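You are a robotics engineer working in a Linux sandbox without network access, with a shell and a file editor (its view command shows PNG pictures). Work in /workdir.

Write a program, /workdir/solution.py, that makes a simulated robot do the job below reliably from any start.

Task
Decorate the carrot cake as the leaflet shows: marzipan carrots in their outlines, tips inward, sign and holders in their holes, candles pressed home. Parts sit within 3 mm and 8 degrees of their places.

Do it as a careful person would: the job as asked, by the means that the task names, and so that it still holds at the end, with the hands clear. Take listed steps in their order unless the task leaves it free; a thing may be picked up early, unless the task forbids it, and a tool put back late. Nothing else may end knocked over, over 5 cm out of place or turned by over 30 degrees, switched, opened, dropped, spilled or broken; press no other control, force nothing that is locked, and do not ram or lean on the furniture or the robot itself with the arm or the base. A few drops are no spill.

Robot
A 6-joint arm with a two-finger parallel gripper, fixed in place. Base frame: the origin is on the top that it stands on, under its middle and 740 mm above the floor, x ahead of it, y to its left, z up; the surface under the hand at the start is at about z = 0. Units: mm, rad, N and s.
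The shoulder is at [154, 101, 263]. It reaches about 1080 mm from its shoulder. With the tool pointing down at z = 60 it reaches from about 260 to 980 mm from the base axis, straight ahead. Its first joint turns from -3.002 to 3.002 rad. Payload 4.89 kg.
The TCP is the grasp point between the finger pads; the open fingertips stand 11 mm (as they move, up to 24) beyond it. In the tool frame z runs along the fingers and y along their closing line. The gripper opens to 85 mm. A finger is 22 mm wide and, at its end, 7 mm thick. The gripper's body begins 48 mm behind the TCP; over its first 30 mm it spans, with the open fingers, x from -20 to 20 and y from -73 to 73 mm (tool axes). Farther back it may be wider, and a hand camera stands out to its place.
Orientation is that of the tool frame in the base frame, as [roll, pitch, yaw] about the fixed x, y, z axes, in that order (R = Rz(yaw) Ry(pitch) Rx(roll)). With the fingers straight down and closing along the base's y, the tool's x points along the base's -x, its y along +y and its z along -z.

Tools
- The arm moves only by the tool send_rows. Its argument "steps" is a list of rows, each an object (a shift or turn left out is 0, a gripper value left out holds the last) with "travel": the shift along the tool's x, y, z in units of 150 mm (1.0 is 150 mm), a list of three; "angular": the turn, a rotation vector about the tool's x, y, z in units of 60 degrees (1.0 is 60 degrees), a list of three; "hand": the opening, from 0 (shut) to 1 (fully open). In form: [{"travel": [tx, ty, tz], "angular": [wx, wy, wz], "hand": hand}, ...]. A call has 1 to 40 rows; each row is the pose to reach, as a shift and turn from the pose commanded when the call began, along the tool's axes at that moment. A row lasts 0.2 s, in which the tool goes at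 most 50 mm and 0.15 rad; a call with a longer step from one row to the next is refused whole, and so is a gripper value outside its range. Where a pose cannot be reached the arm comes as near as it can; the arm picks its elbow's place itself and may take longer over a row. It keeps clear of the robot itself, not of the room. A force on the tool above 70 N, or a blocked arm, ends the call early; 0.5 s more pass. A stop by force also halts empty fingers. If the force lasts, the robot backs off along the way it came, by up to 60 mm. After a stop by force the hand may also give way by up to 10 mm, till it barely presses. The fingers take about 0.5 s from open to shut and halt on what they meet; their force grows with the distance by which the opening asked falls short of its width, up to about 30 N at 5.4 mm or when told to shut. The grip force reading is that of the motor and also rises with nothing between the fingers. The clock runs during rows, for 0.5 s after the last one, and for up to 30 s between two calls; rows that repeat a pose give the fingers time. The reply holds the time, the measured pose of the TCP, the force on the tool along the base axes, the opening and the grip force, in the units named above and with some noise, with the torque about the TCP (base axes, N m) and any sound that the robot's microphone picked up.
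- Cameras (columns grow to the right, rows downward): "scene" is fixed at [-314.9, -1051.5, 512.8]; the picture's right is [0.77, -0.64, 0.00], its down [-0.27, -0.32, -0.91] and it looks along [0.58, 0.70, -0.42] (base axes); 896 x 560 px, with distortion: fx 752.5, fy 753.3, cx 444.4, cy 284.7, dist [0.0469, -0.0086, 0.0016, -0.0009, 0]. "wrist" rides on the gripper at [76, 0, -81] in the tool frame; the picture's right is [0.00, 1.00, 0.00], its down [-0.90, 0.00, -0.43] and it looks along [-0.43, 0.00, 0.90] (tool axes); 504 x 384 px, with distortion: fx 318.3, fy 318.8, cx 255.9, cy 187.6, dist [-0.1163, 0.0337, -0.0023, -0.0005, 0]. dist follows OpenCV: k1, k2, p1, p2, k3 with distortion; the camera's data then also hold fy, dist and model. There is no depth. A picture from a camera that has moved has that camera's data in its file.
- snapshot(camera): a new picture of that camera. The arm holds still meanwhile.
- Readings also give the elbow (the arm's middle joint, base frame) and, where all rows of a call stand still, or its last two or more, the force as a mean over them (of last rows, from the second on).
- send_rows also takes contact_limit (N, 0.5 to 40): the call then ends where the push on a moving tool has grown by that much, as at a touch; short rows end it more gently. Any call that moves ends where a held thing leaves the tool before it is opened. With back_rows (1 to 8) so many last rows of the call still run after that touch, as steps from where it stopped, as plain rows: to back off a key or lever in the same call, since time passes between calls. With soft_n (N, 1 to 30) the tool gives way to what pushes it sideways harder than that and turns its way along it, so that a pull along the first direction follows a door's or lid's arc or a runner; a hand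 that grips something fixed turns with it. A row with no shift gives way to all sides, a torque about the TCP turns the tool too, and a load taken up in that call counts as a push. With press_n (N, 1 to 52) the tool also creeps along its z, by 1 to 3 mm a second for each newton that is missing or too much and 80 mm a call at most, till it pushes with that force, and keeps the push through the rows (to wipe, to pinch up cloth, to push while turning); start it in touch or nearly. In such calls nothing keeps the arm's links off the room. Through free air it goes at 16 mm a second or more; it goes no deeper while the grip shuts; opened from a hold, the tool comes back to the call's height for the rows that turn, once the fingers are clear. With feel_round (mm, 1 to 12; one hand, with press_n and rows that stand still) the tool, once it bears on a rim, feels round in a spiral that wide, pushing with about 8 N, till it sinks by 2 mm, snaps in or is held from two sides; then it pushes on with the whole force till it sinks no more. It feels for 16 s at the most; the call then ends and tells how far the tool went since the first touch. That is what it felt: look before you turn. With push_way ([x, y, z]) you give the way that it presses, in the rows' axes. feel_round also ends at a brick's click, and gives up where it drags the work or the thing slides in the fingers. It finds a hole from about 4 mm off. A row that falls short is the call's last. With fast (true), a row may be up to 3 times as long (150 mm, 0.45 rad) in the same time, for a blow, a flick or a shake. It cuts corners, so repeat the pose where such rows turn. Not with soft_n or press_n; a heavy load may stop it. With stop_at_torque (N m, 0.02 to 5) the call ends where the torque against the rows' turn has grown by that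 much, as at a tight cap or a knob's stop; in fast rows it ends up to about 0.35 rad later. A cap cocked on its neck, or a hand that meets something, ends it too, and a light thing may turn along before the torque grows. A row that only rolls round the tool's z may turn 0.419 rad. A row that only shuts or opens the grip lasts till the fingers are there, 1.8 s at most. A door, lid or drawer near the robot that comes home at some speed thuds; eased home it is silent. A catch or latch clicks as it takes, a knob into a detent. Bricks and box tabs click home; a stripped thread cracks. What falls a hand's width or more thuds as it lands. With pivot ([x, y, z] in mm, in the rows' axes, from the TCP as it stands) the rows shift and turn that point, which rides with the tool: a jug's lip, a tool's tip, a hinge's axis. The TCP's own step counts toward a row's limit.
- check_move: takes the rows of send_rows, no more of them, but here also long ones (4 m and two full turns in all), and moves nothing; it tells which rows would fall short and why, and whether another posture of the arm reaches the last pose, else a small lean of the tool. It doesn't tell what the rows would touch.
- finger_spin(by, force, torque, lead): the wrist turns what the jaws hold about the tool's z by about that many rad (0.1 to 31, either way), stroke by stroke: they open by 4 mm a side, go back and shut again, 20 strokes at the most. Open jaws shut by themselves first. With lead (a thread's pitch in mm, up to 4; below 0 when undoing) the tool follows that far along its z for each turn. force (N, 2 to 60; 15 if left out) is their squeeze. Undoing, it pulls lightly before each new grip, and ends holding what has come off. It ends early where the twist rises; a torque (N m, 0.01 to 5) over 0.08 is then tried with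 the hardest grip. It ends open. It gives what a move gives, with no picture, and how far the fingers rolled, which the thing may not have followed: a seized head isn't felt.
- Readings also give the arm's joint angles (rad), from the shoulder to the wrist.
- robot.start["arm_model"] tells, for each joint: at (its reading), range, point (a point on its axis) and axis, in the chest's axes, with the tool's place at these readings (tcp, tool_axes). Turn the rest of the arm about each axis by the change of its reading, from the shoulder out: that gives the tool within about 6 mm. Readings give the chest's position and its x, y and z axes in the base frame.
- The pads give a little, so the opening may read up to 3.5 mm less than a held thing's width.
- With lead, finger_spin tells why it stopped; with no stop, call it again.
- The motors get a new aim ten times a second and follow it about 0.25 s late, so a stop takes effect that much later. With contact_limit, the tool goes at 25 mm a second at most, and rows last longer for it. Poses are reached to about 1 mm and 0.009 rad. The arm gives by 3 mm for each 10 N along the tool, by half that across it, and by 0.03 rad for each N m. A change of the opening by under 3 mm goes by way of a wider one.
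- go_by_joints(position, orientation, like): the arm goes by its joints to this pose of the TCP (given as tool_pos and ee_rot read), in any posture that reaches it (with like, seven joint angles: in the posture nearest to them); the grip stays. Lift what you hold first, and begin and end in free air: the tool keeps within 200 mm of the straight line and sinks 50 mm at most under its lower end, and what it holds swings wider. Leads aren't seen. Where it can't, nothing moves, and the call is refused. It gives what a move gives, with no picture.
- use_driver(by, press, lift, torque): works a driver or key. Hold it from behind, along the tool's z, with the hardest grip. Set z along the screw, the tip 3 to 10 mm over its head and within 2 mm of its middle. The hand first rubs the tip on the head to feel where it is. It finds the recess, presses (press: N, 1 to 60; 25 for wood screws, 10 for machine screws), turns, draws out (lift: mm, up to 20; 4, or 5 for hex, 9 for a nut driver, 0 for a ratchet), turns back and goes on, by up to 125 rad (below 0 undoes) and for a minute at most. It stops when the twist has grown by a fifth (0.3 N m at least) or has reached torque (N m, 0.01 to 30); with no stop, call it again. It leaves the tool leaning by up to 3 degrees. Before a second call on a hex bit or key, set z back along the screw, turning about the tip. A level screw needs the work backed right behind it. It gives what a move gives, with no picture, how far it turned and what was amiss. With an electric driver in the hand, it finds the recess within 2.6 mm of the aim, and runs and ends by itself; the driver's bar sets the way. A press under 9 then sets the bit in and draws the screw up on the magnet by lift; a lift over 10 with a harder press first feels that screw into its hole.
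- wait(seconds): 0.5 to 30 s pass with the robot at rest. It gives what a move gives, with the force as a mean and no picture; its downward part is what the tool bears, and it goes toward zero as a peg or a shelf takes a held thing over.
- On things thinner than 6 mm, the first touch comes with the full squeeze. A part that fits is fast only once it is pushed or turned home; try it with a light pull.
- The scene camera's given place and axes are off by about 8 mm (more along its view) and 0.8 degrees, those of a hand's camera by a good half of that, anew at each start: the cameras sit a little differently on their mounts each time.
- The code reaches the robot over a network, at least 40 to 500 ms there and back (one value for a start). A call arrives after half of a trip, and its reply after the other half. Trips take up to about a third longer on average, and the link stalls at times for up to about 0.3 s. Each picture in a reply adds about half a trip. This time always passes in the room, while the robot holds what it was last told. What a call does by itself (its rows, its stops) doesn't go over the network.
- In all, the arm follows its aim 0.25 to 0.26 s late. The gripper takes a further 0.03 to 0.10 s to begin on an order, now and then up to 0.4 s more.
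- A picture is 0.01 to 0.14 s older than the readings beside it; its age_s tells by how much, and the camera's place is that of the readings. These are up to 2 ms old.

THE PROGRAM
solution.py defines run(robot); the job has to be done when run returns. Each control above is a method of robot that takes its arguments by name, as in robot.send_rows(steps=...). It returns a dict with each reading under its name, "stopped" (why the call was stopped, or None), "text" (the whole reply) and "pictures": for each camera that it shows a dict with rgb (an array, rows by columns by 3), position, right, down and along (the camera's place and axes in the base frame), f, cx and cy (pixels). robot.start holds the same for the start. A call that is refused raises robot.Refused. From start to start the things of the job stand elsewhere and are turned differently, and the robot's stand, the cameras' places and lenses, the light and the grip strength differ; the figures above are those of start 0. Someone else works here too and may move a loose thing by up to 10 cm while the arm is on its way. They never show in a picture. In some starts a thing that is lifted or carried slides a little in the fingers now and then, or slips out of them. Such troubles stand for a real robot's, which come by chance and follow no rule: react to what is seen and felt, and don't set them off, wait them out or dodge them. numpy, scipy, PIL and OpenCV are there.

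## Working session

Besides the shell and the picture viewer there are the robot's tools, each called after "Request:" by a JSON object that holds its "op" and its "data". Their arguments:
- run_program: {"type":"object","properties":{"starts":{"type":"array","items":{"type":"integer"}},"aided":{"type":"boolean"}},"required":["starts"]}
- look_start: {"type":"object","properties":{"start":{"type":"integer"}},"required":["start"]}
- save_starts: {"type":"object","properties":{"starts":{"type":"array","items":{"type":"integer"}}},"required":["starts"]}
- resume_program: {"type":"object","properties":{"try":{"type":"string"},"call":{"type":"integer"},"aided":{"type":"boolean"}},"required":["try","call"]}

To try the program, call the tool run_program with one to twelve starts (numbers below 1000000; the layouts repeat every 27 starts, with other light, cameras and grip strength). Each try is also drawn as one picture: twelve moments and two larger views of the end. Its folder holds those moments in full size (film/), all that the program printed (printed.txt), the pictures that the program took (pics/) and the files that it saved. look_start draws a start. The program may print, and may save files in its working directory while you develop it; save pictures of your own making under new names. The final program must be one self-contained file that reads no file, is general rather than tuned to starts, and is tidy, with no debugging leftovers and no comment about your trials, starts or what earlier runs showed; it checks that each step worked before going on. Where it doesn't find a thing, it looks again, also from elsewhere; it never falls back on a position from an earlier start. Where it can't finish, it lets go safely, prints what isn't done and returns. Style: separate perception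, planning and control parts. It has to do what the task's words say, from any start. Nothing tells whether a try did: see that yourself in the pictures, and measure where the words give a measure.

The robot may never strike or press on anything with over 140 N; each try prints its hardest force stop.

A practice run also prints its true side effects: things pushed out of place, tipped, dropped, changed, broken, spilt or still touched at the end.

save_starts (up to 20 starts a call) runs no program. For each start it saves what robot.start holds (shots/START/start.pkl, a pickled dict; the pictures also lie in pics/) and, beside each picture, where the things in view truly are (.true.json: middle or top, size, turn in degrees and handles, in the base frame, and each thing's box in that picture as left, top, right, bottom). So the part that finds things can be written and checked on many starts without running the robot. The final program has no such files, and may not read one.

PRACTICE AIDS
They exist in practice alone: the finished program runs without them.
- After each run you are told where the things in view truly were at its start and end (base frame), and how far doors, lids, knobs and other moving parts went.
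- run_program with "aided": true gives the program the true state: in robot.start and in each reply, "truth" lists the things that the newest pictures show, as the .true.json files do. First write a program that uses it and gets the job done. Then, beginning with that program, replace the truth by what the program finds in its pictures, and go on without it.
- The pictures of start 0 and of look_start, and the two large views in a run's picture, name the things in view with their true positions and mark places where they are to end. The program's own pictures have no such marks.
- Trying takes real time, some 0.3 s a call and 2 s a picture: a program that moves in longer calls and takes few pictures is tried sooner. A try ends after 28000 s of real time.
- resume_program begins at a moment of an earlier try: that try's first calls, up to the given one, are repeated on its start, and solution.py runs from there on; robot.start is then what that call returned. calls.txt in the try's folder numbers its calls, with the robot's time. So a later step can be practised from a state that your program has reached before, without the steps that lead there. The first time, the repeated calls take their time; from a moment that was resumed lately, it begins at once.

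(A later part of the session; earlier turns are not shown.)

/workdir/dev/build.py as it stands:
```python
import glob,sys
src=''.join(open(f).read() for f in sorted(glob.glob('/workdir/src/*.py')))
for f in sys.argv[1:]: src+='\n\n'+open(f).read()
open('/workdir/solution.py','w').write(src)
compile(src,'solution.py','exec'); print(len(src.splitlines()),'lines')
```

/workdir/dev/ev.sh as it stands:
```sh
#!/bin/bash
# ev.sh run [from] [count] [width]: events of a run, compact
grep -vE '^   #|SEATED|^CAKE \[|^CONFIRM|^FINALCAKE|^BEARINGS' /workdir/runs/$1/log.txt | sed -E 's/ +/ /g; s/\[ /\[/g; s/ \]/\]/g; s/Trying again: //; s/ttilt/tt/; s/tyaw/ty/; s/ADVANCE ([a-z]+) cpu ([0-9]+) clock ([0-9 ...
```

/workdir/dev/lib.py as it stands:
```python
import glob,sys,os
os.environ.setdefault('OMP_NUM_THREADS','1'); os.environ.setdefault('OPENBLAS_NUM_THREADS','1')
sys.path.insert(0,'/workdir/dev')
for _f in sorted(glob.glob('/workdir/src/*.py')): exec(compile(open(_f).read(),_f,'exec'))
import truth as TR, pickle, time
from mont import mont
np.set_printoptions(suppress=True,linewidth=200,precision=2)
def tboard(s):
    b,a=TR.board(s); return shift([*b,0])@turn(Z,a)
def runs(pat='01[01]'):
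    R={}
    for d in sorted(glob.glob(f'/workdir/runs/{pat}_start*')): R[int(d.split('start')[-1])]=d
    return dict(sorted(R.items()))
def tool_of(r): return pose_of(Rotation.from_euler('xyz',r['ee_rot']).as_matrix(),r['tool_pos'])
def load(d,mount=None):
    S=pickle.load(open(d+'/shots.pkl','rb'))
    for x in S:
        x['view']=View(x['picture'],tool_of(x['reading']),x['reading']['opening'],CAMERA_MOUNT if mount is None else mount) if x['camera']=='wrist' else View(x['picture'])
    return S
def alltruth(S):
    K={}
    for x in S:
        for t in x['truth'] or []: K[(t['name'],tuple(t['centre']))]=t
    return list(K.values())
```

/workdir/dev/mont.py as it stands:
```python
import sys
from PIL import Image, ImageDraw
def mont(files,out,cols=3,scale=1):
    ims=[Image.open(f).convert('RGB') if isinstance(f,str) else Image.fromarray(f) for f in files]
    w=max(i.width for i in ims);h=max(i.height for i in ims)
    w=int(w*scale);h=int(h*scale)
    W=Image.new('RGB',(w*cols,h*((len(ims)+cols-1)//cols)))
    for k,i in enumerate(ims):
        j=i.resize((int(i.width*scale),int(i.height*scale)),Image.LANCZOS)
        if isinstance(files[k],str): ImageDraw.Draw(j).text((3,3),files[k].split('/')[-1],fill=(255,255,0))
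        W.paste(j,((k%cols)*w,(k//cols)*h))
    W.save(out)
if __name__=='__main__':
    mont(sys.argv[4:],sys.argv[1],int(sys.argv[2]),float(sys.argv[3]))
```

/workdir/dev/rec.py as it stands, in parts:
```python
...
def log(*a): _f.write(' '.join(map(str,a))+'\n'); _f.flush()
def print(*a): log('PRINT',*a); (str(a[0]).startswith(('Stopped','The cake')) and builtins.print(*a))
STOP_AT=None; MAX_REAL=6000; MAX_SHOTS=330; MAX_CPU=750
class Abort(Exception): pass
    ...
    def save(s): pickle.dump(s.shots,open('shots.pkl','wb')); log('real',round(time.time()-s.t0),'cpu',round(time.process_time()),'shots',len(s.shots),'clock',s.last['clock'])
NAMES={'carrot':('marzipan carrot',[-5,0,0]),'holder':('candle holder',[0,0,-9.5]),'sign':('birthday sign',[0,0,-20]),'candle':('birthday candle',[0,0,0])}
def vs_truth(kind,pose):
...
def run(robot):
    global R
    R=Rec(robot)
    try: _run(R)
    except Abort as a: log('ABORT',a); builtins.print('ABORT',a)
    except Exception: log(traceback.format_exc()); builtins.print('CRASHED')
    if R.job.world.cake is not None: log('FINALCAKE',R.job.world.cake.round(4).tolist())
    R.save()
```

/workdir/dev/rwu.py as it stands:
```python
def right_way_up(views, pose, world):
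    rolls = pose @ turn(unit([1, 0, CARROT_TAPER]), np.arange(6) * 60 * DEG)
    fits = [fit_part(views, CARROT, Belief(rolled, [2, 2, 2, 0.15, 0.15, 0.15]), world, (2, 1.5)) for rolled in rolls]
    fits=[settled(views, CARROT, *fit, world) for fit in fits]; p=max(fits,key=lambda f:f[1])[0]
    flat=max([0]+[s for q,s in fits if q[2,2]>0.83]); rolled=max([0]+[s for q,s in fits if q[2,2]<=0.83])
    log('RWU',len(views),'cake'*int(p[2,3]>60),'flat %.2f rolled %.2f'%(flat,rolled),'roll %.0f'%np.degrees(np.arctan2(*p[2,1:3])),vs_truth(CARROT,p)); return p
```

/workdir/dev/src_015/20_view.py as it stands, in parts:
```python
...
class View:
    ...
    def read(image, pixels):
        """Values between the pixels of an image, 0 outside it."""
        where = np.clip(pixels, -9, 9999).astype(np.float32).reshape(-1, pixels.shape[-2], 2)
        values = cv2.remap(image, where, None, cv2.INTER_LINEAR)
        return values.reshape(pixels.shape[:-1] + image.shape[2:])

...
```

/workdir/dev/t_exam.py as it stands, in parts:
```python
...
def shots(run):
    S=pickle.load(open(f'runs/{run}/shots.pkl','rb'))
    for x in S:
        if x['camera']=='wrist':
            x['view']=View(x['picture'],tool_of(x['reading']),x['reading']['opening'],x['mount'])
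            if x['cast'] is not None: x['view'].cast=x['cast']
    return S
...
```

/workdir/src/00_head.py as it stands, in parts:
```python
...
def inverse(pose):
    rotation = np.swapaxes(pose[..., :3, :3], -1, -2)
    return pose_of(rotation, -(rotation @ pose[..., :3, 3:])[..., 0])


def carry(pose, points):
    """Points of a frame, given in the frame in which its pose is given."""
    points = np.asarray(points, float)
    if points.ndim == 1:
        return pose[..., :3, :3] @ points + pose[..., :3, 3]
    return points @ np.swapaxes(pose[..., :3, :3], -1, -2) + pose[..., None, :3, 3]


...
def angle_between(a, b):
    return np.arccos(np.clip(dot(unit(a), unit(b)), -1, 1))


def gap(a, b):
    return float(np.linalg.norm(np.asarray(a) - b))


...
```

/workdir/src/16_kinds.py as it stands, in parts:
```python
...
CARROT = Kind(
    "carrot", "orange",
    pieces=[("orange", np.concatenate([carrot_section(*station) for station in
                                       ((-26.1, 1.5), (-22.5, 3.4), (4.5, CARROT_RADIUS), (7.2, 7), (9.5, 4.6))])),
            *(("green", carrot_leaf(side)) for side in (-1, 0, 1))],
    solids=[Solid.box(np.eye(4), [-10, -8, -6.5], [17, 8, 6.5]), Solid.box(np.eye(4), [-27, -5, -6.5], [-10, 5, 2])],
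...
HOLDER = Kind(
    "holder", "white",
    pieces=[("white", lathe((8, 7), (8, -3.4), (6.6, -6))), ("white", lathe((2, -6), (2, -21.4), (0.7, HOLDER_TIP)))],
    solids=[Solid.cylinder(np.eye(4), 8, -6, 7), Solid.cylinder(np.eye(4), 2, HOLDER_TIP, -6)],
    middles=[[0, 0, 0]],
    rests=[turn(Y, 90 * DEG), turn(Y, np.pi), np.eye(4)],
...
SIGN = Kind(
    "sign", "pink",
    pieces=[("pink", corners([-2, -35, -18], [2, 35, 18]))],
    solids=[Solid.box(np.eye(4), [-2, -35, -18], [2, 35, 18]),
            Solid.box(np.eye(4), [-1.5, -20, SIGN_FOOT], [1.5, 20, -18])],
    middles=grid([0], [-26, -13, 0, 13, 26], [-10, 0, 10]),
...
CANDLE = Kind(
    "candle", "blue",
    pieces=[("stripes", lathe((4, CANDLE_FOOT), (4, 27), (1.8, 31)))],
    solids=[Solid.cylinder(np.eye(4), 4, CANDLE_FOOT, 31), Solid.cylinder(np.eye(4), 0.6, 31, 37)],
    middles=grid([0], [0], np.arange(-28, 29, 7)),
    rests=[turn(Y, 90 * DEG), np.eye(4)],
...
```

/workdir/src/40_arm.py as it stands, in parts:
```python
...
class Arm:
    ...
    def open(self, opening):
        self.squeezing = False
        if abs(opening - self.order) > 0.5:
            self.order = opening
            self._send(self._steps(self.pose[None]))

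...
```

```bash
cd /workdir; for s in 20 10 2 21; do echo == $s; grep -E '^(RWU|SIDE|LIE|SHOVE|TOOK|PRINT|LOWERED|Trace|ABORT|real)' runs/031_start$s/log.txt | sed -E 's/ +/ /g; s/\[ /\[/g; s/ tyaw.*//; s/TOOK carrot grip/T/; s/ err \[[^]]*\]//; s/ rolled / /; s/ flat / /' | head -70 | cut -c1-70 | tr '\n' '|' | sed 's/|RWU/\nRWU/g'; echo; done
```

```text
== 20
RWU 4 0.00 0.84 roll 28 ttilt 43|T 0 o36>15.8 18^ pad(-7,4) skew20 bench
RWU 4 0.92 0.79 roll 0 ttilt 0|T 0 o32>15.5 44v pad(7,3) bench|SIDE True
RWU 4 0.91 0.74 roll 0 ttilt 0|PRINT Trying again: the fingers did not get hold of the carrot.
RWU 4 0.94 0.77 roll -0 ttilt 0|T 0 o32>15.5 14^ pad(-4,3) bench|SIDE True
RWU 4 0.67 0.89 roll 116 ttilt 115|LIE|T 0 o32>14.6 0 pad(0,4) |PRINT The carrot has slid in the fingers.|LOWERED True 
RWU 4 cake 0.67 0.84 roll 117 ttilt 115|PRINT A carrot is not in its place.
RWU 4 cake 0.64 0.87 roll 116 ttilt 115|T 1 o32>14.6 3 pad(0,4) bench
RWU 4 0.90 0.77 roll -0 ttilt 0|T 0 o32>15.8 14^ pad(-4,3) bench|SIDE True
RWU 4 0.77 0.88 roll -126 ttilt 128|LIE|T 0 o32>14.6 0 pad(0,4) |PRINT The carrot has slid in the fingers.|PRINT Trying again: the hand cannot bring the carrot there.
RWU 4 0.76 0.82 roll 180 ttilt 164|SHOVE True [-23.1 -9.6 0. ] 19
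RWU 4 0.72 0.91 roll 147 ttilt 145|SHOVE True [-1.1 -18.3 0. ] 0
RWU 4 0.88 0.71 roll 0 ttilt 0|T 0 o32>15.5 0 pad(0,4) |LOWERED True 
RWU 4 cake 0.90 0.73 roll -0 ttilt 0
RWU 4 0.78 0.88 roll 180 ttilt 164|T 0 o40>15.1 18v pad(4,3) skew20 bench
RWU 4 0.80 0.89 roll 153 ttilt 145|SHOVE True [16.8 7.4 0. ] 0
RWU 4 0.74 0.86 roll -128 ttilt 128|SHOVE True [17.8 4.8 -0. ] 0
RWU 4 0.90 0.74 roll 0 ttilt 0|T 0 o32>15.6 0 pad(0,4) |LOWERED True 
RWU 4 cake 0.86 0.72 roll -0 ttilt 0
RWU 4 0.93 0.74 roll 0 ttilt 0|T 0 o32>15.7 0 pad(0,4) |LOWERED True 
RWU 4 cake 0.91 0.81 roll 0 ttilt 0|ABORT stop at|real 1277 cpu 182 shots 121 clock 1043.9|
== 10
RWU 4 0.87 0.73 roll 0 ttilt 0|T 0 o32>15.2 14v pad(4,3) bench|SIDE True
RWU 4 0.87 0.75 roll 0 ttilt 0|T 0 o32>15.5 45v pad(7,3) bench|SIDE True
RWU 4 0.85 0.73 roll 0 ttilt 0|T 0 o32>15.3 15v pad(4,3) bench|SIDE True
RWU 4 0.62 0.90 roll 69 ttilt 68|LIE|T 0 o32>14.0 0 pad(0,4) |PRINT The carrot has slid in the fingers.|PRINT Trying again: the hand cannot bring the carrot there.
RWU 4 0.00 0.84 roll 72 ttilt 68|LIE|T 0 o32>13.9 0 pad(0,4) |PRINT The carrot has slid in the fingers.|PRINT Trying again: the hand cannot bring the carrot there.
RWU 4 0.81 0.73 roll 0 ttilt 0|T 0 o32>15.8 0 pad(0,4) |LOWERED True 
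RWU 4 cake 0.84 0.68 roll 0 ttilt 6
RWU 4 0.86 0.73 roll -0 ttilt 0|T 0 o32>15.6 0 pad(0,4) |LOWERED True 
RWU 4 cake 0.84 0.73 roll -4 ttilt 6
RWU 4 0.65 0.89 roll 68 ttilt 68|SHOVE True [-7.7 7.3 0. ] 0
RWU 4 0.86 0.73 roll 0 ttilt 0|PRINT Trying again: the fingers did not get hold of the carrot.
RWU 4 0.76 0.67 roll 0 ttilt 0|T 0 o32>15.5 30^ pad(-6,3) |LOWERED True 
RWU 4 cake 0.83 0.74 roll -0 ttilt 6|ABORT stop at|real 1066 cpu 215 shots 87 clock 728.2|
== 2
RWU 4 0.82 0.67 roll -0 ttilt 0|T 0 o32>15.7 45v pad(7,3) bench|SIDE True
RWU 4 0.80 0.85 roll -130 ttilt 128|LIE|SHOVE True [64.7 26.8 0. ] 14^
RWU 4 0.87 0.70 roll 0 ttilt 0|SIDE False|SHOVE True [-70. 0. 0.] 14^
RWU 4 0.67 0.90 roll -128 ttilt 128|LIE|T 0 o32>15.1 0 pad(0,4) |PRINT The carrot has slid in the fingers.|PRINT Trying again: the hand cannot bring the carrot there.
RWU 4 0.89 0.72 roll 0 ttilt 0|T 0 o32>15.7 15^ pad(-4,3) |LOWERED True 
RWU 4 cake 0.85 0.70 roll 0 ttilt 0
RWU 4 0.57 0.76 roll -129 ttilt 128|SHOVE True [-7.1 -16.9 -0. ] 0
RWU 4 0.90 0.71 roll 0 ttilt 0|T 0 o32>15.6 0 pad(0,4) |LOWERED True 
RWU 4 cake 0.78 0.62 roll 0 ttilt 0
RWU 4 0.79 0.60 roll 0 ttilt 0|T 0 o32>15.8 0 pad(0,4) |LOWERED True 
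RWU 4 cake 0.77 0.65 roll -0 ttilt 0|ABORT stop at|real 856 cpu 132 shots 75 clock 655.6|
== 21
RWU 4 0.87 0.71 roll -0 ttilt 1|T 0 o32>15.4 60^ pad(-9,5) bench|SIDE True
RWU 4 0.61 0.86 roll 117 ttilt 115|LIE|T 0 o32>14.2 0 pad(0,4) |LOWERED True 
RWU 4 cake 0.63 0.86 roll 118 ttilt 115|PRINT A carrot is not in its place.
RWU 4 cake 0.63 0.86 roll 116 ttilt 115|T 1 o32>13.8 3 pad(0,4) bench
RWU 4 0.90 0.77 roll 0 ttilt 0|T 0 o25>15.6 29v pad(8,4) bench|SIDE True
RWU 4 0.70 0.82 roll 180 ttilt 164|LIE|T 0 o32>15.1 0 pad(0,4) |LOWERED True 
RWU 4 cake 0.70 0.82 roll 180 ttilt 164|PRINT A carrot is not in its place.
RWU 4 cake 0.62 0.75 roll 180 ttilt 164|T 0 o32>15.3 3 pad(0,4) bench
RWU 4 0.84 0.75 roll 0 ttilt 0|T 0 o32>15.4 0 pad(0,4) |LOWERED True 
RWU 4 cake 0.89 0.74 roll 0 ttilt 0
RWU 4 0.77 0.81 roll -180 ttilt 164|SHOVE True [-2.3 -18.2 -0. ] 0
RWU 4 0.63 0.79 roll 111 ttilt 115|SHOVE True [-4.3 15.9 0. ] 0
RWU 4 0.92 0.76 roll 0 ttilt 0|T 0 o32>15.4 0 pad(0,4) |LOWERED True 
RWU 4 cake 0.92 0.81 roll -0 ttilt 0
RWU 4 0.80 0.85 roll 180 ttilt 164|SHOVE True [-4.4 17.8 0. ] 0
RWU 4 0.89 0.76 roll -0 ttilt 0|T 0 o32>15.5 0 pad(0,4) |LOWERED True 
RWU 4 cake 0.88 0.74 roll 0 ttilt 0|ABORT stop at|real 1125 cpu 142 shots 108 clock 893.4|
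```

```bash
cd /workdir && for s in 20 10; do grep -B12 -A40 -m1 'did not get hold' runs/031_start$s/log.txt | grep -vE 'snap' | sed -E 's/ +/ /g; s/STOP stopped.*/STOP/' | grep -E 'CONFIRM|EXAMINE|STOP|PRINT|rows 1 ' | head -7 | cut -c1-170; echo; done
```

```text
EXAMINE carrot [ 43.3 -740.2 6.5] tilt 0 yaw -152 err [ 0.7 0.1 -0.5] ttilt 0 tyaw -153.0
 #116 t=220.9 rows 1 [56.5, -686.7, 84.7] [-180. 40. 20.] F [0.7, 0.1, 0.4] o 32.3 0.1 ['mean force: [-0.27, -0.03, 0.08]']
CONFIRM carrot [ 43.3 -740.2 6.5] tilt 0 yaw -152 err [ 0.7 0.1 -0.5] ttilt 0 tyaw -153.0
 #125 t=238.5 rows 1 [33.3, -745.5, 26.1] [-180. 45. -152.] F [0.2, 0.3, -0.1] o 0.1 26.3 ['mean force: [-0.19, -0.07, -0.15]']
 #126 t=239.7 rows 1 [33.3, -745.5, 26.0] [-180. 45. -152.] F [-0.1, 0.3, -0.6] o 32.0 0.1 ['mean force: [-0.03, 0.18, 0.22]']
PRINT Trying again: the fingers did not get hold of the carrot.
 #134 t=251.0 rows 1 [86.7, -774.7, 107.1] [160. 0. 180.] F [0.5, -0.2, -0.7] o 84.7 0.0 ['mean force: [-0.05, -0.02, 0.41]']

CONFIRM carrot [ 279.6 -416.1 16.5] tilt 0 yaw 55 err [-0.3 -0.2 -0.5] ttilt 0 tyaw 55.0
 #390 t=623.4 rows 1 [278.0, -419.2, 37.5] [-180. -30. 55.] F [0.4, 0.0, 0.0] o 0.2 32.7 ['mean force: [0.06, 0.31, -0.14]']
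 #391 t=624.3 rows 1 [278.0, -419.2, 37.5] [-180. -30. 55.] F [-0.5, -0.5, 0.8] o 31.7 0.0 ['mean force: [0.23, 0.27, -0.21]']
PRINT Trying again: the fingers did not get hold of the carrot.
 #399 t=635.0 rows 1 [274.1, -427.0, 119.3] [-180. -0. 80.] F [0.5, 0.8, -0.1] o 85.0 0.1 ['mean force: [-0.31, 0.03, 0.08]']
EXAMINE carrot [ 279.6 -416.1 16.5] GONE
EXAMINE carrot [ 325.2 -372.8 16.5] tilt 0 yaw 64 err [ 0. -0.3 -0.5] ttilt 0 tyaw 64.0
```

```bash
cd /workdir && cat > dev/check.py <<'EOF'
from lib import *
import collections
N={'marzipan carrot':(CARROT,[-5,0,0]),'candle holder':(HOLDER,[0,0,-9.5]),'birthday sign':(SIGN,[0,0,-20]),'birthday candle':(CANDLE,[0,0,0])}
for d in sorted(sum((glob.glob(f'runs/{a}*') for a in sys.argv[1:]),[])):
    L=open(d+'/log.txt').read().split('\n'); S=pickle.load(open(d+'/shots.pkl','rb'))
    cake=np.array(eval([l for l in L if l.startswith('FINALCAKE')][0][10:])); T=S[-1]['truth']; out=[]
    for n,(k,mid) in N.items():
        E=[]
        for t in T or []:
            if t['name']!=n: continue
            c=carry(inverse(cake),t['centre']); s=min(k.seats,key=lambda s:gap(carry(s,mid),c)); e=c-carry(s,mid); P=cake@s
            yaw=0 if k.round else (t['yaw']-np.degrees(np.arctan2(P[1,0],P[0,0]))+45)%90-45
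            E.append([np.hypot(*e[:2]),e[2],abs(t['tilt']-np.degrees(angle_between(cake[:3,2],Z))),abs(yaw)])
        if E: E=np.array(E); out.append(f"{k.name[:3]}{len(E)} xy{E[:,0].max():.1f} z{E[:,1].min():.1f}..{E[:,1].max():.1f} t{E[:,2].max():.0f}"+(f" y{E[:,3].max():.0f}" if not k.round else ''))
    ev=collections.Counter(l[6:].replace('Trying again: ','')[:48] for l in L if l.startswith('PRINT'))
    ev.update(w for l in L for w in ('bench','SHOVE True','LOWERED False','NOWAY','Traceback','ABORT','GONE','DOUBT','PRESS') if w in l and not l.startswith('   #'))
    print(d[5:],[l for l in L if l.startswith('real')][0],'|',' | '.join(out)); print('     ',dict(ev))
EOF
./py dev/check.py 025_start43 025_start62; ./py dev/build.py dev/rec.py dev/rwu.py; sed -i 's/MAX_SHOTS=330; MAX_CPU=750/MAX_SHOTS=360; MAX_CPU=900/' dev/rec.py; ./py dev/build.py dev/rec.py dev/rwu.py
```

```text
025_start43 real 1334 cpu 150 shots 118 clock 1081.6 | car3 xy1.0 z-1.0..-0.6 t0 y0 | hol4 xy1.2 z-0.8..-0.2 t0 | sig1 xy0.2 z-0.7..-0.7 t0 y0 | can4 xy1.4 z-1.3..-0.7 t0
      {'the fingers did not get hold of the holder.': 2, 'the hand cannot get at a holder.': 1, 'The holder has slid in the fingers.': 1, 'The cake is decorated.': 1, 'NOWAY': 1, 'bench': 3, 'SHOVE True': 1}
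025_start62 real 1655 cpu 192 shots 134 clock 1458.4 | car3 xy2.3 z-2.4..-0.4 t145 y2 | hol4 xy0.6 z-0.3..-0.0 t0 | sig1 xy1.7 z-0.8..-0.8 t2 y0 | can4 xy0.7 z-0.8..-0.5 t0
      {'The cake is decorated.': 1, 'SHOVE True': 2, 'bench': 11, 'GONE': 5, 'DOUBT': 1}
2623 lines
2623 lines
```

Request:
{"op": "run_program", "data": {"starts": [41,47,1,3,4,6,11,12], "aided": true}}

```text
start 41: the program ran to its end; ended at 1289 s after 802 calls; force stops 0; side effects: none; picture: runs/032_start41/film.png
truly, at the start (base frame, mm): carrot cake middle [312.0, -420.0, 46.0], turned -90.0 degrees; candle holder middle [287.0, -602.0, 18.0], turned -109.0 degrees; candle holder middle [382.0, -750.0, 8.0], turned 61.0 degrees; candle holder middle [442.0, -335.0, 18.0], turned 110.0 degrees; candle holder middle [181.0, -458.0, 18.0], turned -179.0 degrees; marzipan carrot middle [66.0, -251.0, 7.0], turned -110.0 degrees; marzipan carrot middle [88.0, -474.0, 7.0], turned -43.0 degrees; marzipan carrot middle [251.0, -234.0, 17.0], turned 60.0 degrees; birthday sign middle [409.0, -240.0, 48.0], turned -90.0 degrees; birthday candle middle [207.0, -630.0, 41.0], turned 90.0 degrees; birthday candle middle [262.0, -630.0, 41.0], turned 90.0 degrees; birthday candle middle [317.0, -630.0, 41.0], turned 90.0 degrees; birthday candle middle [372.0, -630.0, 41.0], turned 90.0 degrees; cake board middle [312.0, -420.0, 16.0], turned -90.0 degrees; leaflet middle [572.0, -420.0, 133.0], turned -90.0 degrees
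truly, at the end (base frame, mm): carrot cake middle [312.0, -420.0, 46.0], turned -90.0 degrees; candle holder middle [350.0, -458.0, 77.0], turned 167.0 degrees; candle holder middle [351.0, -382.0, 77.0], turned 168.0 degrees; candle holder middle [274.0, -382.0, 77.0], turned -166.0 degrees; candle holder middle [274.0, -459.0, 77.0], turned 150.0 degrees; marzipan carrot middle [312.0, -376.0, 85.0], turned 91.0 degrees; marzipan carrot middle [311.0, -465.0, 85.0], turned -90.0 degrees; marzipan carrot middle [268.0, -420.0, 85.0], turned 179.0 degrees; birthday sign middle [378.0, -420.0, 92.0], turned -90.0 degrees; birthday candle middle [274.0, -382.0, 115.0], turned 105.0 degrees; birthday candle middle [350.0, -458.0, 115.0], turned 105.0 degrees; birthday candle middle [274.0, -459.0, 115.0], turned 91.0 degrees; birthday candle middle [351.0, -382.0, 115.0], turned 89.0 degrees; leaflet middle [572.0, -420.0, 133.0], turned -90.0 degrees; cake board middle [312.0, -420.0, 16.0], turned -90.0 degrees
The cake is decorated.

start 47: the program ran to its end; ended at 1395 s after 751 calls; force stops 0; side effects: none; picture: runs/032_start47/film.png
truly, at the start (base frame, mm): carrot cake middle [262.0, -470.0, 46.0], turned -90.0 degrees; candle holder middle [107.0, -387.0, 11.0], turned -135.0 degrees; candle holder middle [221.0, -778.0, 17.0], turned -66.0 degrees; candle holder middle [-6.0, -526.0, 8.0], turned 83.0 degrees; candle holder middle [55.0, -614.0, 17.0], turned 168.0 degrees; marzipan carrot middle [93.0, -305.0, 5.0], turned -105.0 degrees; marzipan carrot middle [105.0, -447.0, 13.0], turned -132.0 degrees; birthday sign middle [359.0, -290.0, 48.0], turned -90.0 degrees; birthday candle middle [157.0, -680.0, 41.0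], turned 90.0 degrees; birthday candle middle [212.0, -680.0, 41.0], turned 90.0 degrees; birthday candle middle [267.0, -680.0, 41.0], turned 90.0 degrees; birthday candle middle [322.0, -680.0, 41.0], turned 90.0 degrees
truly, at the end (base frame, mm): carrot cake middle [262.0, -470.0, 46.0], turned -90.0 degrees; candle holder middle [224.0, -432.0, 77.0], turned -168.0 degrees; candle holder middle [301.0, -508.0, 77.0], turned -65.0 degrees; candle holder middle [225.0, -508.0, 77.0], turned 53.0 degrees; candle holder middle [301.0, -432.0, 77.0], turned -104.0 degrees; marzipan carrot middle [218.0, -470.0, 85.0], turned 180.0 degrees; marzipan carrot middle [263.0, -425.0, 85.0], turned 90.0 degrees; marzipan carrot middle [262.0, -515.0, 85.0], turned -90.0 degrees; birthday sign middle [326.0, -470.0, 92.0], turned -90.0 degrees; birthday candle middle [225.0, -508.0, 115.0], turned 91.0 degrees; birthday candle middle [301.0, -432.0, 115.0], turned 106.0 degrees; birthday candle middle [301.0, -508.0, 115.0], turned 91.0 degrees; birthday candle middle [224.0, -432.0, 115.0], turned 89.0 degrees; cake board middle [262.0, -470.0, 16.0], turned -90.0 degrees; leaflet middle [522.0, -470.0, 133.0], turned -90.0 degrees
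The cake is decorated.

start 1: the program ran to its end; ended at 1918 s after 1163 calls; force stops 1, the hardest at 70 N; side effects: none; picture: runs/032_start1/film.png
truly, at the start (base frame, mm): carrot cake middle [262.0, -470.0, 46.0], turned -90.0 degrees; candle holder middle [164.0, -283.0, 19.0], turned 89.0 degrees; candle holder middle [65.0, -415.0, 17.0], turned 1.0 degrees; candle holder middle [59.0, -658.0, 17.0], turned -32.0 degrees; candle holder middle [183.0, -730.0, 8.0], turned 38.0 degrees; marzipan carrot middle [100.0, -535.0, 13.0], turned -7.0 degrees; marzipan carrot middle [294.0, -179.0, 7.0], turned -131.0 degrees; marzipan carrot middle [309.0, -276.0, 17.0], turned -134.0 degrees; birthday sign middle [359.0, -290.0, 48.0], turned -90.0 degrees; birthday candle middle [157.0, -680.0, 41.0], turned 90.0 degrees; birthday candle middle [212.0, -680.0, 41.0], turned 90.0 degrees; birthday candle middle [267.0, -680.0, 41.0], turned 90.0 degrees; birthday candle middle [322.0, -680.0, 41.0], turned 90.0 degrees; leaflet middle [522.0, -470.0, 133.0], turned -90.0 degrees
truly, at the end (base frame, mm): carrot cake middle [262.0, -470.0, 46.0], turned -90.0 degrees; candle holder middle [164.0, -283.0, 19.0], turned 89.0 degrees; candle holder middle [65.0, -415.0, 17.0], turned 1.0 degrees; candle holder middle [59.0, -658.0, 17.0], turned -32.0 degrees; candle holder middle [183.0, -730.0, 8.0], turned 38.0 degrees; marzipan carrot middle [261.0, -426.0, 85.0], turned 89.0 degrees; marzipan carrot middle [327.0, -169.0, 7.0], turned -73.0 degrees; marzipan carrot middle [262.0, -514.0, 85.0], turned -90.0 degrees; birthday sign middle [359.0, -290.0, 48.0], turned -90.0 degrees; birthday candle middle [157.0, -680.0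, 41.0], turned 90.0 degrees; birthday candle middle [212.0, -680.0, 41.0], turned 90.0 degrees; birthday candle middle [267.0, -680.0, 41.0], turned 90.0 degrees; birthday candle middle [322.0, -680.0, 41.0], turned 90.0 degrees; cake board middle [262.0, -470.0, 16.0], turned -90.0 degrees; leaflet middle [522.0, -470.0, 133.0], turned -90.0 degrees
Stopped: it has taken too many tries. Not on the cake: carrot, holder, holder, holder, holder, sign, candle, candle, candle, candle.

start 3: the program ran to its end; ended at 1162 s after 696 calls; force stops 0; side effects: none; picture: runs/032_start3/film.png
truly, at the start (base frame, mm): carrot cake middle [534.0, -142.0, 46.0], turned -43.0 degrees; candle holder middle [560.0, -400.0, 12.0], turned -54.0 degrees; candle holder middle [763.0, -195.0, 18.0], turned 41.0 degrees; candle holder middle [715.0, -206.0, 18.0], turned -123.0 degrees; candle holder middle [697.0, -312.0, 8.0], turned 132.0 degrees; marzipan carrot middle [378.0, -268.0, 7.0], turned 143.0 degrees; marzipan carrot middle [257.0, -197.0, 7.0], turned 32.0 degrees; marzipan carrot middle [334.0, -20.0, 17.0], turned 80.0 degrees; birthday sign middle [459.0, 48.0, 48.0], turned -45.0 degrees; birthday candle middle [592.0, -370.0, 41.0], turned 135.0 degrees; birthday candle middle [631.0, -331.0, 41.0], turned 135.0 degrees; birthday candle middle [670.0, -292.0, 41.0], turned 135.0 degrees; birthday candle middle [709.0, -253.0, 41.0], turned 135.0 degrees; cake board middle [518.0, -147.0, 16.0], turned -45.0 degrees
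truly, at the end (base frame, mm): carrot cake middle [534.0, -142.0, 46.0], turned -43.0 degrees; candle holder middle [536.0, -196.0, 77.0], turned -172.0 degrees; candle holder middle [533.0, -88.0, 77.0], turned -135.0 degrees; candle holder middle [588.0, -140.0, 77.0], turned 2.0 degrees; candle holder middle [480.0, -144.0, 77.0], turned -148.0 degrees; marzipan carrot middle [503.0, -112.0, 85.0], turned 137.0 degrees; marzipan carrot middle [504.0, -174.0, 85.0], turned -134.0 degrees; marzipan carrot middle [567.0, -173.0, 85.0], turned -42.0 degrees; birthday sign middle [577.0, -96.0, 92.0], turned -43.0 degrees; birthday candle middle [480.0, -144.0, 115.0], turned 151.0 degrees; birthday candle middle [536.0, -196.0, 115.0], turned 138.0 degrees; birthday candle middle [533.0, -88.0, 115.0], turned 152.0 degrees; birthday candle middle [588.0, -140.0, 115.0], turned 139.0 degrees; cake board middle [518.0, -147.0, 16.0], turned -45.0 degrees; leaflet middle [672.0, 70.0, 133.0], turned -45.0 degrees
The cake is decorated.

start 4: the program ran to its end; ended at 920 s after 593 calls; force stops 0; side effects: none; picture: runs/032_start4/film.png
truly, at the start (base frame, mm): carrot cake middle [517.0, -172.0, 46.0], turned -41.0 degrees; candle holder middle [675.0, -401.0, 17.0], turned -164.0 degrees; candle holder middle [756.0, -280.0, 8.0], turned 110.0 degrees; candle holder middle [265.0, -214.0, 8.0], turned 27.0 degrees; candle holder middle [526.0, -389.0, 17.0], turned -60.0 degrees; marzipan carrot middle [413.0, -304.0, 7.0], turned 91.0 degrees; marzipan carrot middle [365.0, 13.0, 17.0], turned -175.0 degrees; marzipan carrot middle [354.0, 104.0, 7.0], turned -114.0 degrees; birthday sign middle [459.0, 48.0, 48.0], turned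 -45.0 degrees; birthday candle middle [592.0, -370.0, 41.0], turned 135.0 degrees; birthday candle middle [631.0, -331.0, 41.0], turned 135.0 degrees; birthday candle middle [670.0, -292.0, 41.0], turned 135.0 degrees; birthday candle middle [709.0, -253.0, 41.0], turned 135.0 degrees; leaflet middle [701.0, 37.0, 133.0], turned -45.0 degrees; cake board middle [518.0, -147.0, 16.0], turned -45.0 degrees
truly, at the end (base frame, mm): carrot cake middle [517.0, -172.0, 46.0], turned -41.0 degrees; candle holder middle [571.0, -167.0, 77.0], turned -159.0 degrees; candle holder middle [521.0, -225.0, 77.0], turned 104.0 degrees; candle holder middle [513.0, -117.0, 77.0], turned 104.0 degrees; candle holder middle [463.0, -175.0, 77.0], turned -85.0 degrees; marzipan carrot middle [484.0, -143.0, 85.0], turned 139.0 degrees; marzipan carrot middle [488.0, -205.0, 85.0], turned -130.0 degrees; marzipan carrot middle [551.0, -201.0, 85.0], turned -40.0 degrees; birthday sign middle [558.0, -123.0, 92.0], turned -41.0 degrees; birthday candle middle [463.0, -175.0, 115.0], turned 139.0 degrees; birthday candle middle [521.0, -225.0, 115.0], turned 139.0 degrees; birthday candle middle [571.0, -167.0, 115.0], turned 124.0 degrees; birthday candle middle [513.0, -117.0, 115.0], turned 124.0 degrees; cake board middle [518.0, -147.0, 16.0], turned -45.0 degrees; leaflet middle [701.0, 37.0, 133.0], turned -45.0 degrees
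The cake is decorated.

start 6: the program ran to its end; ended at 1062 s after 711 calls; force stops 0; side effects: none; picture: runs/032_start6/film.png
truly, at the start (base frame, mm): carrot cake middle [262.0, -470.0, 46.0], turned -90.0 degrees; candle holder middle [94.0, -730.0, 8.0], turned -22.0 degrees; candle holder middle [382.0, -666.0, 18.0], turned 75.0 degrees; candle holder middle [310.0, -813.0, 17.0], turned -125.0 degrees; candle holder middle [123.0, -537.0, 18.0], turned 74.0 degrees; marzipan carrot middle [100.0, -423.0, 11.0], turned -126.0 degrees; marzipan carrot middle [171.0, -263.0, 17.0], turned -174.0 degrees; marzipan carrot middle [252.0, -301.0, 17.0], turned -115.0 degrees; birthday sign middle [359.0, -290.0, 48.0], turned -90.0 degrees; birthday candle middle [157.0, -680.0, 41.0], turned 90.0 degrees; birthday candle middle [212.0, -680.0, 41.0], turned 90.0 degrees; birthday candle middle [267.0, -680.0, 41.0], turned 90.0 degrees; birthday candle middle [322.0, -680.0, 41.0], turned 90.0 degrees; leaflet middle [525.0, -468.0, 133.0], turned -89.0 degrees; cake board middle [262.0, -470.0, 16.0], turned -90.0 degrees
truly, at the end (base frame, mm): carrot cake middle [262.0, -470.0, 46.0], turned -90.0 degrees; candle holder middle [301.0, -432.0, 77.0], turned 65.0 degrees; candle holder middle [300.0, -508.0, 77.0], turned 137.0 degrees; candle holder middle [224.0, -431.0, 77.0], turned -160.0 degrees; candle holder middle [224.0, -508.0, 77.0], turned 133.0 degrees; marzipan carrot middle [263.0, -514.0, 85.0], turned -90.0 degrees; marzipan carrot middle [261.0, -425.0, 85.0], turned 90.0 degrees; marzipan carrot middle [219.0, -470.0, 85.0], turned 180.0 degrees; birthday sign middle [326.0, -471.0, 92.0],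 turned -90.0 degrees; birthday candle middle [224.0, -431.0, 115.0], turned 102.0 degrees; birthday candle middle [224.0, -508.0, 115.0], turned 90.0 degrees; birthday candle middle [300.0, -508.0, 115.0], turned 91.0 degrees; birthday candle middle [301.0, -432.0, 115.0], turned 88.0 degrees; cake board middle [262.0, -470.0, 16.0], turned -90.0 degrees; leaflet middle [525.0, -468.0, 133.0], turned -89.0 degrees
The cake is decorated.

start 11: the program ran to its end; ended at 862 s after 578 calls; force stops 0; side effects: none; picture: runs/032_start11/film.png
truly, at the start (base frame, mm): carrot cake middle [447.0, -218.0, 46.0], turned -45.0 degrees; candle holder middle [284.0, -121.0, 19.0], turned -37.0 degrees; candle holder middle [537.0, -117.0, 18.0], turned 4.0 degrees; candle holder middle [705.0, -452.0, 8.0], turned 75.0 degrees; candle holder middle [317.0, -352.0, 17.0], turned -171.0 degrees; marzipan carrot middle [401.0, -423.0, 7.0], turned 2.0 degrees; marzipan carrot middle [342.0, -313.0, 17.0], turned 133.0 degrees; birthday sign middle [388.0, -22.0, 48.0], turned -45.0 degrees; birthday candle middle [521.0, -441.0, 41.0], turned 135.0 degrees; birthday candle middle [560.0, -402.0, 41.0], turned 135.0 degrees; birthday candle middle [599.0, -363.0, 41.0], turned 135.0 degrees; birthday candle middle [638.0, -324.0, 41.0], turned 135.0 degrees; cake board middle [447.0, -218.0, 16.0], turned -45.0 degrees; leaflet middle [631.0, -34.0, 133.0], turned -45.0 degrees
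truly, at the end (base frame, mm): carrot cake middle [447.0, -218.0, 46.0], turned -45.0 degrees; candle holder middle [447.0, -272.0, 77.0], turned 32.0 degrees; candle holder middle [501.0, -217.0, 77.0], turned -104.0 degrees; candle holder middle [447.0, -164.0, 77.0], turned -127.0 degrees; candle holder middle [393.0, -218.0, 77.0], turned -151.0 degrees; marzipan carrot middle [478.0, -249.0, 85.0], turned -45.0 degrees; marzipan carrot middle [415.0, -249.0, 85.0], turned -134.0 degrees; marzipan carrot middle [415.0, -186.0, 85.0], turned 135.0 degrees; birthday sign middle [492.0, -174.0, 92.0], turned -45.0 degrees; birthday candle middle [393.0, -218.0, 115.0], turned 135.0 degrees; birthday candle middle [501.0, -217.0, 115.0], turned 136.0 degrees; birthday candle middle [447.0, -272.0, 115.0], turned 133.0 degrees; birthday candle middle [447.0, -164.0, 115.0], turned 133.0 degrees; cake board middle [447.0, -218.0, 16.0], turned -45.0 degrees; leaflet middle [631.0, -34.0, 133.0], turned -45.0 degrees
The cake is decorated.

start 12: the program ran to its end; ended at 1182 s after 703 calls; force stops 0; side effects: none; picture: runs/032_start12/film.png
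truly, at the start (base frame, mm): carrot cake middle [530.0, -138.0, 44.0], turned -170.0 degrees; candle holder middle [289.0, -123.0, 17.0], turned 48.0 degrees; candle holder middle [119.0, -392.0, 8.0], turned 116.0 degrees; candle holder middle [469.0, -309.0, 18.0], turned -128.0 degrees; candle holder middle [214.0, -377.0, 8.0], turned -170.0 degrees; marzipan carrot middle [780.0, -437.0, 7.0], turned -11.0 degrees; marzipan carrot middle [772.0, -201.0, 7.0], turned -139.0 degrees; marzipan carrot middle [588.0, -434.0, 17.0], turned 20.0 degrees; birthday sign middle [660.0, -409.0, 48.0], turned -180.0 degrees; birthday candle middle [270.0, -207.0, 41.0], turned 0.0 degrees; birthday candle middle [270.0, -262.0, 41.0], turned 0.0 degrees; birthday candle middle [270.0, -317.0, 41.0], turned 0.0 degrees; birthday candle middle [270.0, -372.0, 41.0], turned 0.0 degrees; cake board middle [480.0, -312.0, 16.0], turned -180.0 degrees; leaflet middle [480.0, -572.0, 133.0], turned 180.0 degrees
truly, at the end (base frame, mm): carrot cake middle [530.0, -138.0, 44.0], turned -170.0 degrees; candle holder middle [574.0, -165.0, 77.0], turned 111.0 degrees; candle holder middle [485.0, -104.0, 71.0], turned 146.0 degrees; candle holder middle [499.0, -179.0, 79.0], turned 147.0 degrees; candle holder middle [560.0, -90.0, 70.0], turned 26.0 degrees; marzipan carrot middle [574.0, -125.0, 81.0], turned 10.0 degrees; marzipan carrot middle [487.0, -141.0, 83.0], turned -170.0 degrees; marzipan carrot middle [522.0, -90.0, 77.0], turned 101.0 degrees; birthday sign middle [541.0, -194.0, 96.0], turned -170.0 degrees; birthday candle middle [499.0, -175.0, 117.0], turned 40.0 degrees; birthday candle middle [574.0, -161.0, 116.0], turned 41.0 degrees; birthday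 candle middle [485.0, -100.0, 109.0], turned 55.0 degrees; birthday candle middle [560.0, -86.0, 108.0], turned 55.0 degrees; cake board middle [480.0, -312.0, 16.0], turned 180.0 degrees
The cake is decorated.
```

```bash
cd /workdir; ./py dev/check.py 032
```

```text
032_start1 real 2477 cpu 278 shots 191 clock 1917.8 | car3 xy266.8 z-76.8..0.9 t0 y31 | hol4 xy225.6 z-68.2..-57.2 t180 | sig1 xy183.0 z-42.8..-42.8 t3 y0 | can4 xy184.4 z-73.8..-73.1 t0
      {'A carrot is not in its place.': 1, 'a move ended early: stopped in row 3: the force ': 1, 'a move ended early: stopped in row 3: the held t': 1, 'Stopped: it has taken too many tries. Not on the': 1, 'DOUBT': 3, 'bench': 25, 'SHOVE True': 2}
032_start11 real 1200 cpu 142 shots 106 clock 861.6 | car3 xy1.1 z0.5..0.5 t0 y1 | hol4 xy0.7 z0.7..0.8 t0 | sig1 xy1.6 z0.2..0.2 t2 y0 | can4 xy0.7 z0.2..0.3 t0
      {'the sign is no longer where it was.': 1, 'The cake is decorated.': 1, 'GONE': 1, 'NOWAY': 3, 'bench': 1}
032_start12 real 1750 cpu 204 shots 138 clock 1181.4 | car3 xy1.1 z-0.2..0.3 t0 y1 | hol4 xy0.6 z0.1..1.1 t0 | sig1 xy1.3 z0.3..0.3 t3 y0 | can4 xy0.7 z0.2..0.9 t0
      {'the sign is no longer where it was.': 1, 'The candle has slid in the fingers.': 1, 'The cake is decorated.': 1, 'DOUBT': 7, 'NOWAY': 2, 'bench': 1, 'GONE': 1, 'LOWERED False': 6}
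032_start3 real 1546 cpu 166 shots 123 clock 1162.1 | car3 xy1.2 z-0.4..-0.2 t0 y1 | hol4 xy0.8 z-0.2..0.2 t0 | sig1 xy0.9 z-0.7..-0.7 t2 y0 | can4 xy0.8 z-0.7..-0.3 t0
      {'the fingers did not get hold of the holder.': 1, 'The cake is decorated.': 1, 'NOWAY': 11, 'bench': 2, 'SHOVE True': 2, 'GONE': 2, 'DOUBT': 1}
032_start4 real 1339 cpu 156 shots 115 clock 919.4 | car3 xy0.8 z-0.6..-0.5 t0 y1 | hol4 xy0.8 z-0.3..-0.2 t0 | sig1 xy1.2 z-0.8..-0.8 t0 y0 | can4 xy0.8 z-0.8..-0.7 t0
      {'The cake is decorated.': 1, 'GONE': 2, 'bench': 1}
032_start41 real 1771 cpu 189 shots 140 clock 1289.0 | car3 xy1.4 z-0.3..-0.1 t0 y1 | hol4 xy0.9 z-0.1..0.2 t0 | sig1 xy1.9 z-0.7..-0.7 t3 y0 | can4 xy0.9 z-0.6..-0.3 t0
      {'the carrot is no longer where it was.': 1, 'The candle has slid in the fingers.': 1, 'The cake is decorated.': 1, 'bench': 7, 'GONE': 1, 'DOUBT': 2}
032_start47 real 1865 cpu 195 shots 136 clock 1394.1 | car3 xy1.2 z-0.3..-0.1 t0 y0 | hol4 xy0.6 z-0.0..0.2 t0 | sig1 xy0.6 z-0.5..-0.5 t1 y0 | can4 xy0.6 z-0.5..-0.3 t0
      {'the fingers did not get hold of the holder.': 1, 'The cake is decorated.': 1, 'bench': 4, 'SHOVE True': 2}
032_start6 real 1521 cpu 170 shots 124 clock 1061.8 | car3 xy1.6 z0.0..0.1 t0 y0 | hol4 xy0.8 z0.3..0.4 t0 | sig1 xy0.9 z-0.3..-0.3 t1 y0 | can4 xy0.8 z-0.2..-0.1 t0
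      {'The holder has slid in the fingers.': 1, 'the fingers did not get hold of the holder.': 1, 'The cake is decorated.': 1, 'bench': 4, 'LOWERED False': 1}
```

```bash
cd /workdir; sed -i 's/|^CONFIRM|/|^CONFIRM|^RWU|/' dev/ev.sh; dev/ev.sh 032_start1 1 24 330; grep -n -B9 -A6 -m1 'the force on the tool' <(grep -v 'changed by as much' runs/032_start1/log.txt) | sed -E 's/ +/ /g' | cut -c1-250
```

```text
FIND  | EX carrot [104.2 -535.1 14.2] tilt 20 yaw -8 err [-0.5 0.6 -0.3] tt 18 ty -7.0 | c54 | TOOK carrot grip 0 o21>15.2 16^ pad(-9,4)  | HOVER 0 d0 30^ pt0 | LOW True 
DOUBT carrot 0 0.84 [0. 2.4 -0.1] [0.5 -0.1 3.1] err [0.1 -0.8 -0.7] tt 0 ty 93.0
DOUBT carrot 0 0.83 [0.1 2.3 0.1] [-1.3 0.4 2.8] err [0.2 -0.8 -0.4] tt 0 ty 93.0
DOUBT carrot 0 0.87 [0.1 2.4 0.2] [-1.6 0.3 2.8] err [0. -0.8 -0.4] tt 0 ty 93.0
PRINT A carrot is not in its place.
FIND  | EX carrot [259.8 -420.7 84.1] tilt 0 yaw 93 err [0. -0.7 -0.9] tt 0 ty 93.0 | c69 | TOOK carrot grip 0 o32>15.7 0 pad(0,4)  | HOVER 0 d0 0 pt0 | LOW True 
FIND  | EX carrot [306.1 -279.1 16.5] tilt 0 yaw -134 err [0.6 0.5 -0.5] tt 0 ty -134.0 | c81 | TOOK carrot grip 0 o32>15.5 0 pad(2,4)  | HOVER 2 d0 0 pt0 | LOW True 
FIND  | EX carrot [290.9 -182. 6.5] tilt 0 yaw -131 err [0.2 0.7 -0.5] tt 0 ty -131.0 | c90 | TOOK carrot grip 0 o32>15.3 0 pad(0,5) bench | HOVER -1 d0 0 pt0
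FIND  | EX carrot [325.4 -169.2 6.5] tilt 0 yaw -118 err [-0.2 0.2 -0.5] tt 0 ty -118.0 | c96 | TOOK carrot grip 0 o32>15.5 0 pad(0,5) bench | HOVER -1 d0 0 pt0
FIND  | EX carrot [326.6 -170.9 6.5] tilt 0 yaw -117 err [-0.1 0.5 -0.5] tt 0 ty -117.0 | c103 | TOOK carrot grip 0 o32>15.6 0 pad(0,5) bench | HOVER -1 d0 0 pt0
FIND  | EX carrot [326.3 -169.4 6.5] tilt 0 yaw -110 err [-0. 0.3 -0.5] tt 0 ty -110.0 | c109 | TOOK carrot grip 0 o32>13.2 15^ pad(2,2) bench
PRINT a move ended early: stopped in row 3: the force on the tool passed its limit at 70 N (the readings are from after the stop); the commanded pose 
FIND ! | EX carrot [323.2 -172.3 6.5] tilt 0 yaw -117 err [0.5 0.2 -0.5] tt 0 ty -117.0
FIND  | EX carrot [323.2 -172.4 6.5] tilt 0 yaw -117 err [0.4 0.1 -0.5] tt 0 ty -117.0 | c124 | TOOK carrot grip 0 o32>15.9 0 pad(5,5) bench | HOVER -1 d0 0 pt0
FIND  | EX carrot [327.1 -165.1 6.5] tilt 0 yaw -108 err [-0.4 0.7 -0.5] tt 0 ty -107.0 | c131 | TOOK carrot grip 0 o32>15.8 0 pad(-6,5) bench | HOVER -1 d0 0 pt0
FIND  | EX carrot [325.6 -174.5 6.5] tilt 0 yaw -98 err [0.3 0.5 -0.5] tt 0 ty -98.0 | c137 | TOOK carrot grip 0 o32>15.7 0 pad(-4,5) bench | HOVER -1 d0 0 pt0
FIND  | EX carrot [324.8 -174.3 6.5] tilt 0 yaw -111 err [-0.4 0.4 -0.5] tt 0 ty -111.0 | c143 | TOOK carrot grip 0 o32>15.6 0 pad(-6,5) bench | HOVER -1 d0 0 pt0
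FIND  | EX carrot [328.4 -163.6 6.5] tilt 0 yaw -114 err [0.4 -0. -0.5] tt 0 ty -114.0 | c149 | TOOK carrot grip 0 o32>15.6 14v pad(7,4) bench | HOVER -1 d0 0 pt15
FIND  | EX carrot [325.4 -175.2 6.5] tilt 0 yaw -97 err [0.1 0.8 -0.5] tt 0 ty -97.0 | c156 | TOOK carrot grip 0 o32>15.3 14^ pad(-4,3) bench | HOVER -1 d0 15^ pt0
FIND  | EX carrot [325.1 -171.1 6.5] tilt 0 yaw -95 err [-0.4 0.9 -0.5] tt 0 ty -95.0 | c164 | TOOK carrot grip 0 o32>15.5 15v pad(4,3) bench | HOVER -1 d0 0 pt15
FIND  | EX carrot [333.7 -174.8 7.5] tilt 70 yaw -90 err [-0.3 0.2 -0.] tt 68 ty -89.0 | c171 | SHOVE True [-10.9 1.2 -0.] 0
FIND  | EX carrot [317.6 -173.3 6.5] tilt 0 yaw -94 err [-0.1 -0.3 -0.5] tt 0 ty -94.0 | c177 | TOOK carrot grip 0 o32>15.6 0 pad(2,5) bench | HOVER -1 d0 0 pt0
FIND  | EX carrot [327.6 -168.8 6.5] tilt 0 yaw -89 err [-0.5 0.2 -0.5] tt 0 ty -89.0 | c184 | TOOK carrot grip 0 o32>15.4 0 pad(6,5) bench | HOVER -1 d0 0 pt0

301-CONFIRM carrot [ 326.2 -169.4 6.5] tilt 0 yaw -110 err [-0. 0.3 -0.5] ttilt 0 tyaw -110.0
302- #314 t=535.4 rows 2 [334.7, -147.6, 94.9] [ 180. -15. -110.] F [-0.3, 0.0, 0.3] o 32.3 0.0 
303- #315 t=538.7 rows 13 {'contact_limit': 4.0} [330.4, -160.7, 38.7] [ 180. -15. -110.] F [-0.6, 0.6, -0.3] o 32.3 0.1 
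304- #316 t=539.8 rows 2 [329.7, -161.3, 38.6] [ 180. -15. -110.] F [-0.6, -0.4, 0.1] o 32.3 0.0 
305- #317 t=541.8 rows 7 {'contact_limit': 4.0} [328.3, -163.9, 28.0] [ 180. -15. -110.] F [0.5, 0.7, 0.4] o 32.3 0.0 
306- #318 t=542.9 rows 2 [328.4, -163.9, 26.6] [ 180. -15. -110.] F [0.4, -0.4, 0.3] o 32.3 0.0 
307- #319 t=544.0 rows 2 [328.4, -163.9, 26.6] [ 180. -15. -110.] F [0.2, -0.2, 0.2] o 32.3 0.0 
308- #320 t=545.5 rows 1 [328.6, -163.9, 29.5] [ 180. -15. -110.] F [0.6, 0.2, 5.1] o 13.2 38.6 ['mean force: [0.08, 0.33, 2.55]']
309-TOOK carrot grip 0 o32>13.2 15^ pad(2,2) bench
310: #321 t=546.6 rows 3 [327.6, -164.6, 34.6] [-180. -15. -110.] F [0.8, 5.3, 22.9] o 0.0 28.7 STOP stopped in row 3: the force on the tool passed its limit at 70 N (the readings are from after the stop); the commanded pose is now the measured one [
311-PRINT Trying again: a move ended early: stopped in row 3: the force on the tool passed its limit at 70 N (the readings are from after the stop); the commanded pose is now the measured one.
312- #325 t=550.4 rows 9 {'contact_limit': 5.0} [327.2, -166.2, 69.2] [-180. -15. -110.] F [0.1, -0.3, 0.6] o 0.0 27.5 ['stops so far: 1, the hardest at 70 N']
313- #327 t=553.1 rows 9 {'contact_limit': 5.0} [327.5, -164.9, 104.5] [-180. -15. -110.] F [0.9, 0.2, -0.3] o 0.0 27.3 ['stops so far: 1, the hardest at 70 N']
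314- #329 t=555.8 rows 9 {'contact_limit': 5.0} [326.9, -165.4, 139.8] [-180. -15. -110.] F [0.1, -0.2, 0.6] o 0.0 27.8 ['stops so far: 1, the hardest at 70 N']
315- #331 t=558.4 rows 9 {'contact_limit': 5.0} [307.8, -185.2, 160.2] [-180. -15. -110.] F [0.3, -0.1, -0.1] o 0.0 27.8 ['stops so far: 1, the hardest at 70 N']
316-FIND !
```

```bash
cd /workdir && cat dev/t_41.py | head -30; grep -E 'REFUSED|NOWAY' runs/032_start1/log.txt | head -5 | cut -c1-200; grep -E '^(TOOK carrot|HOVER)' runs/032_start47/log.txt runs/032_start6/log.txt | grep -B1 'HOVER 1 d' | head -4 | cut -c1-120
```

```text
from t_exam import *
def lean(T): return '%d'%np.degrees(angle_between(T[:3,2],-Z))
def first(g):
    t=time.process_time(); p=next(iter(g),None); return p,time.process_time()-t
def show(part,pick):
    g=pick.grip; c=carry(pick.held,g.frame[:3,3]); sk=np.degrees(np.linalg.norm(rotation_vector(pick.grasp@pick.held)))
    return f"g{part.kind.grips.index(g)} o{pick.opening:.0f} l{lean(part.pose@pick.grasp)}>{lean(pick.put.pose@inverse(pick.held))} pad({c[0]:.0f},{fingertip(g.width)-c[2]:.0f}) sk{sk:.0f} d{pick.put.drop:.0f} aw{part.kind.awkward(pick.put.pose[2,:3]):.1f}"
if __name__=='__main__':
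  S=shots('025_start41'); st=pickle.load(open('shots/14/start.pkl','rb'))
  for i in (90,101,110,119,128):
    w=world_of(S[i]); G=Grasps(Places(Paths(Kinematics(st),w)))
    part=w.near(HOLDER,np.array([278,-599,18]),20)[0]; print(i,carry(inverse(w.board),part.position),w.board[:2,3])
    for h in (FIRM,WEAK):
        p,t=first(G.for_benches(part,h)); print('  ',h,p and show(part,p),round(t,1))
    print('  shoves',len(G.shoves(part)))
runs/032_start47/log.txt:TOOK carrot grip 0 o32>15.7 0 pad(0,4)  
runs/032_start47/log.txt:HOVER 1 d0 0 pt0
--
runs/032_start47/log.txt:HOVER 0 d6 74^ pt0
```

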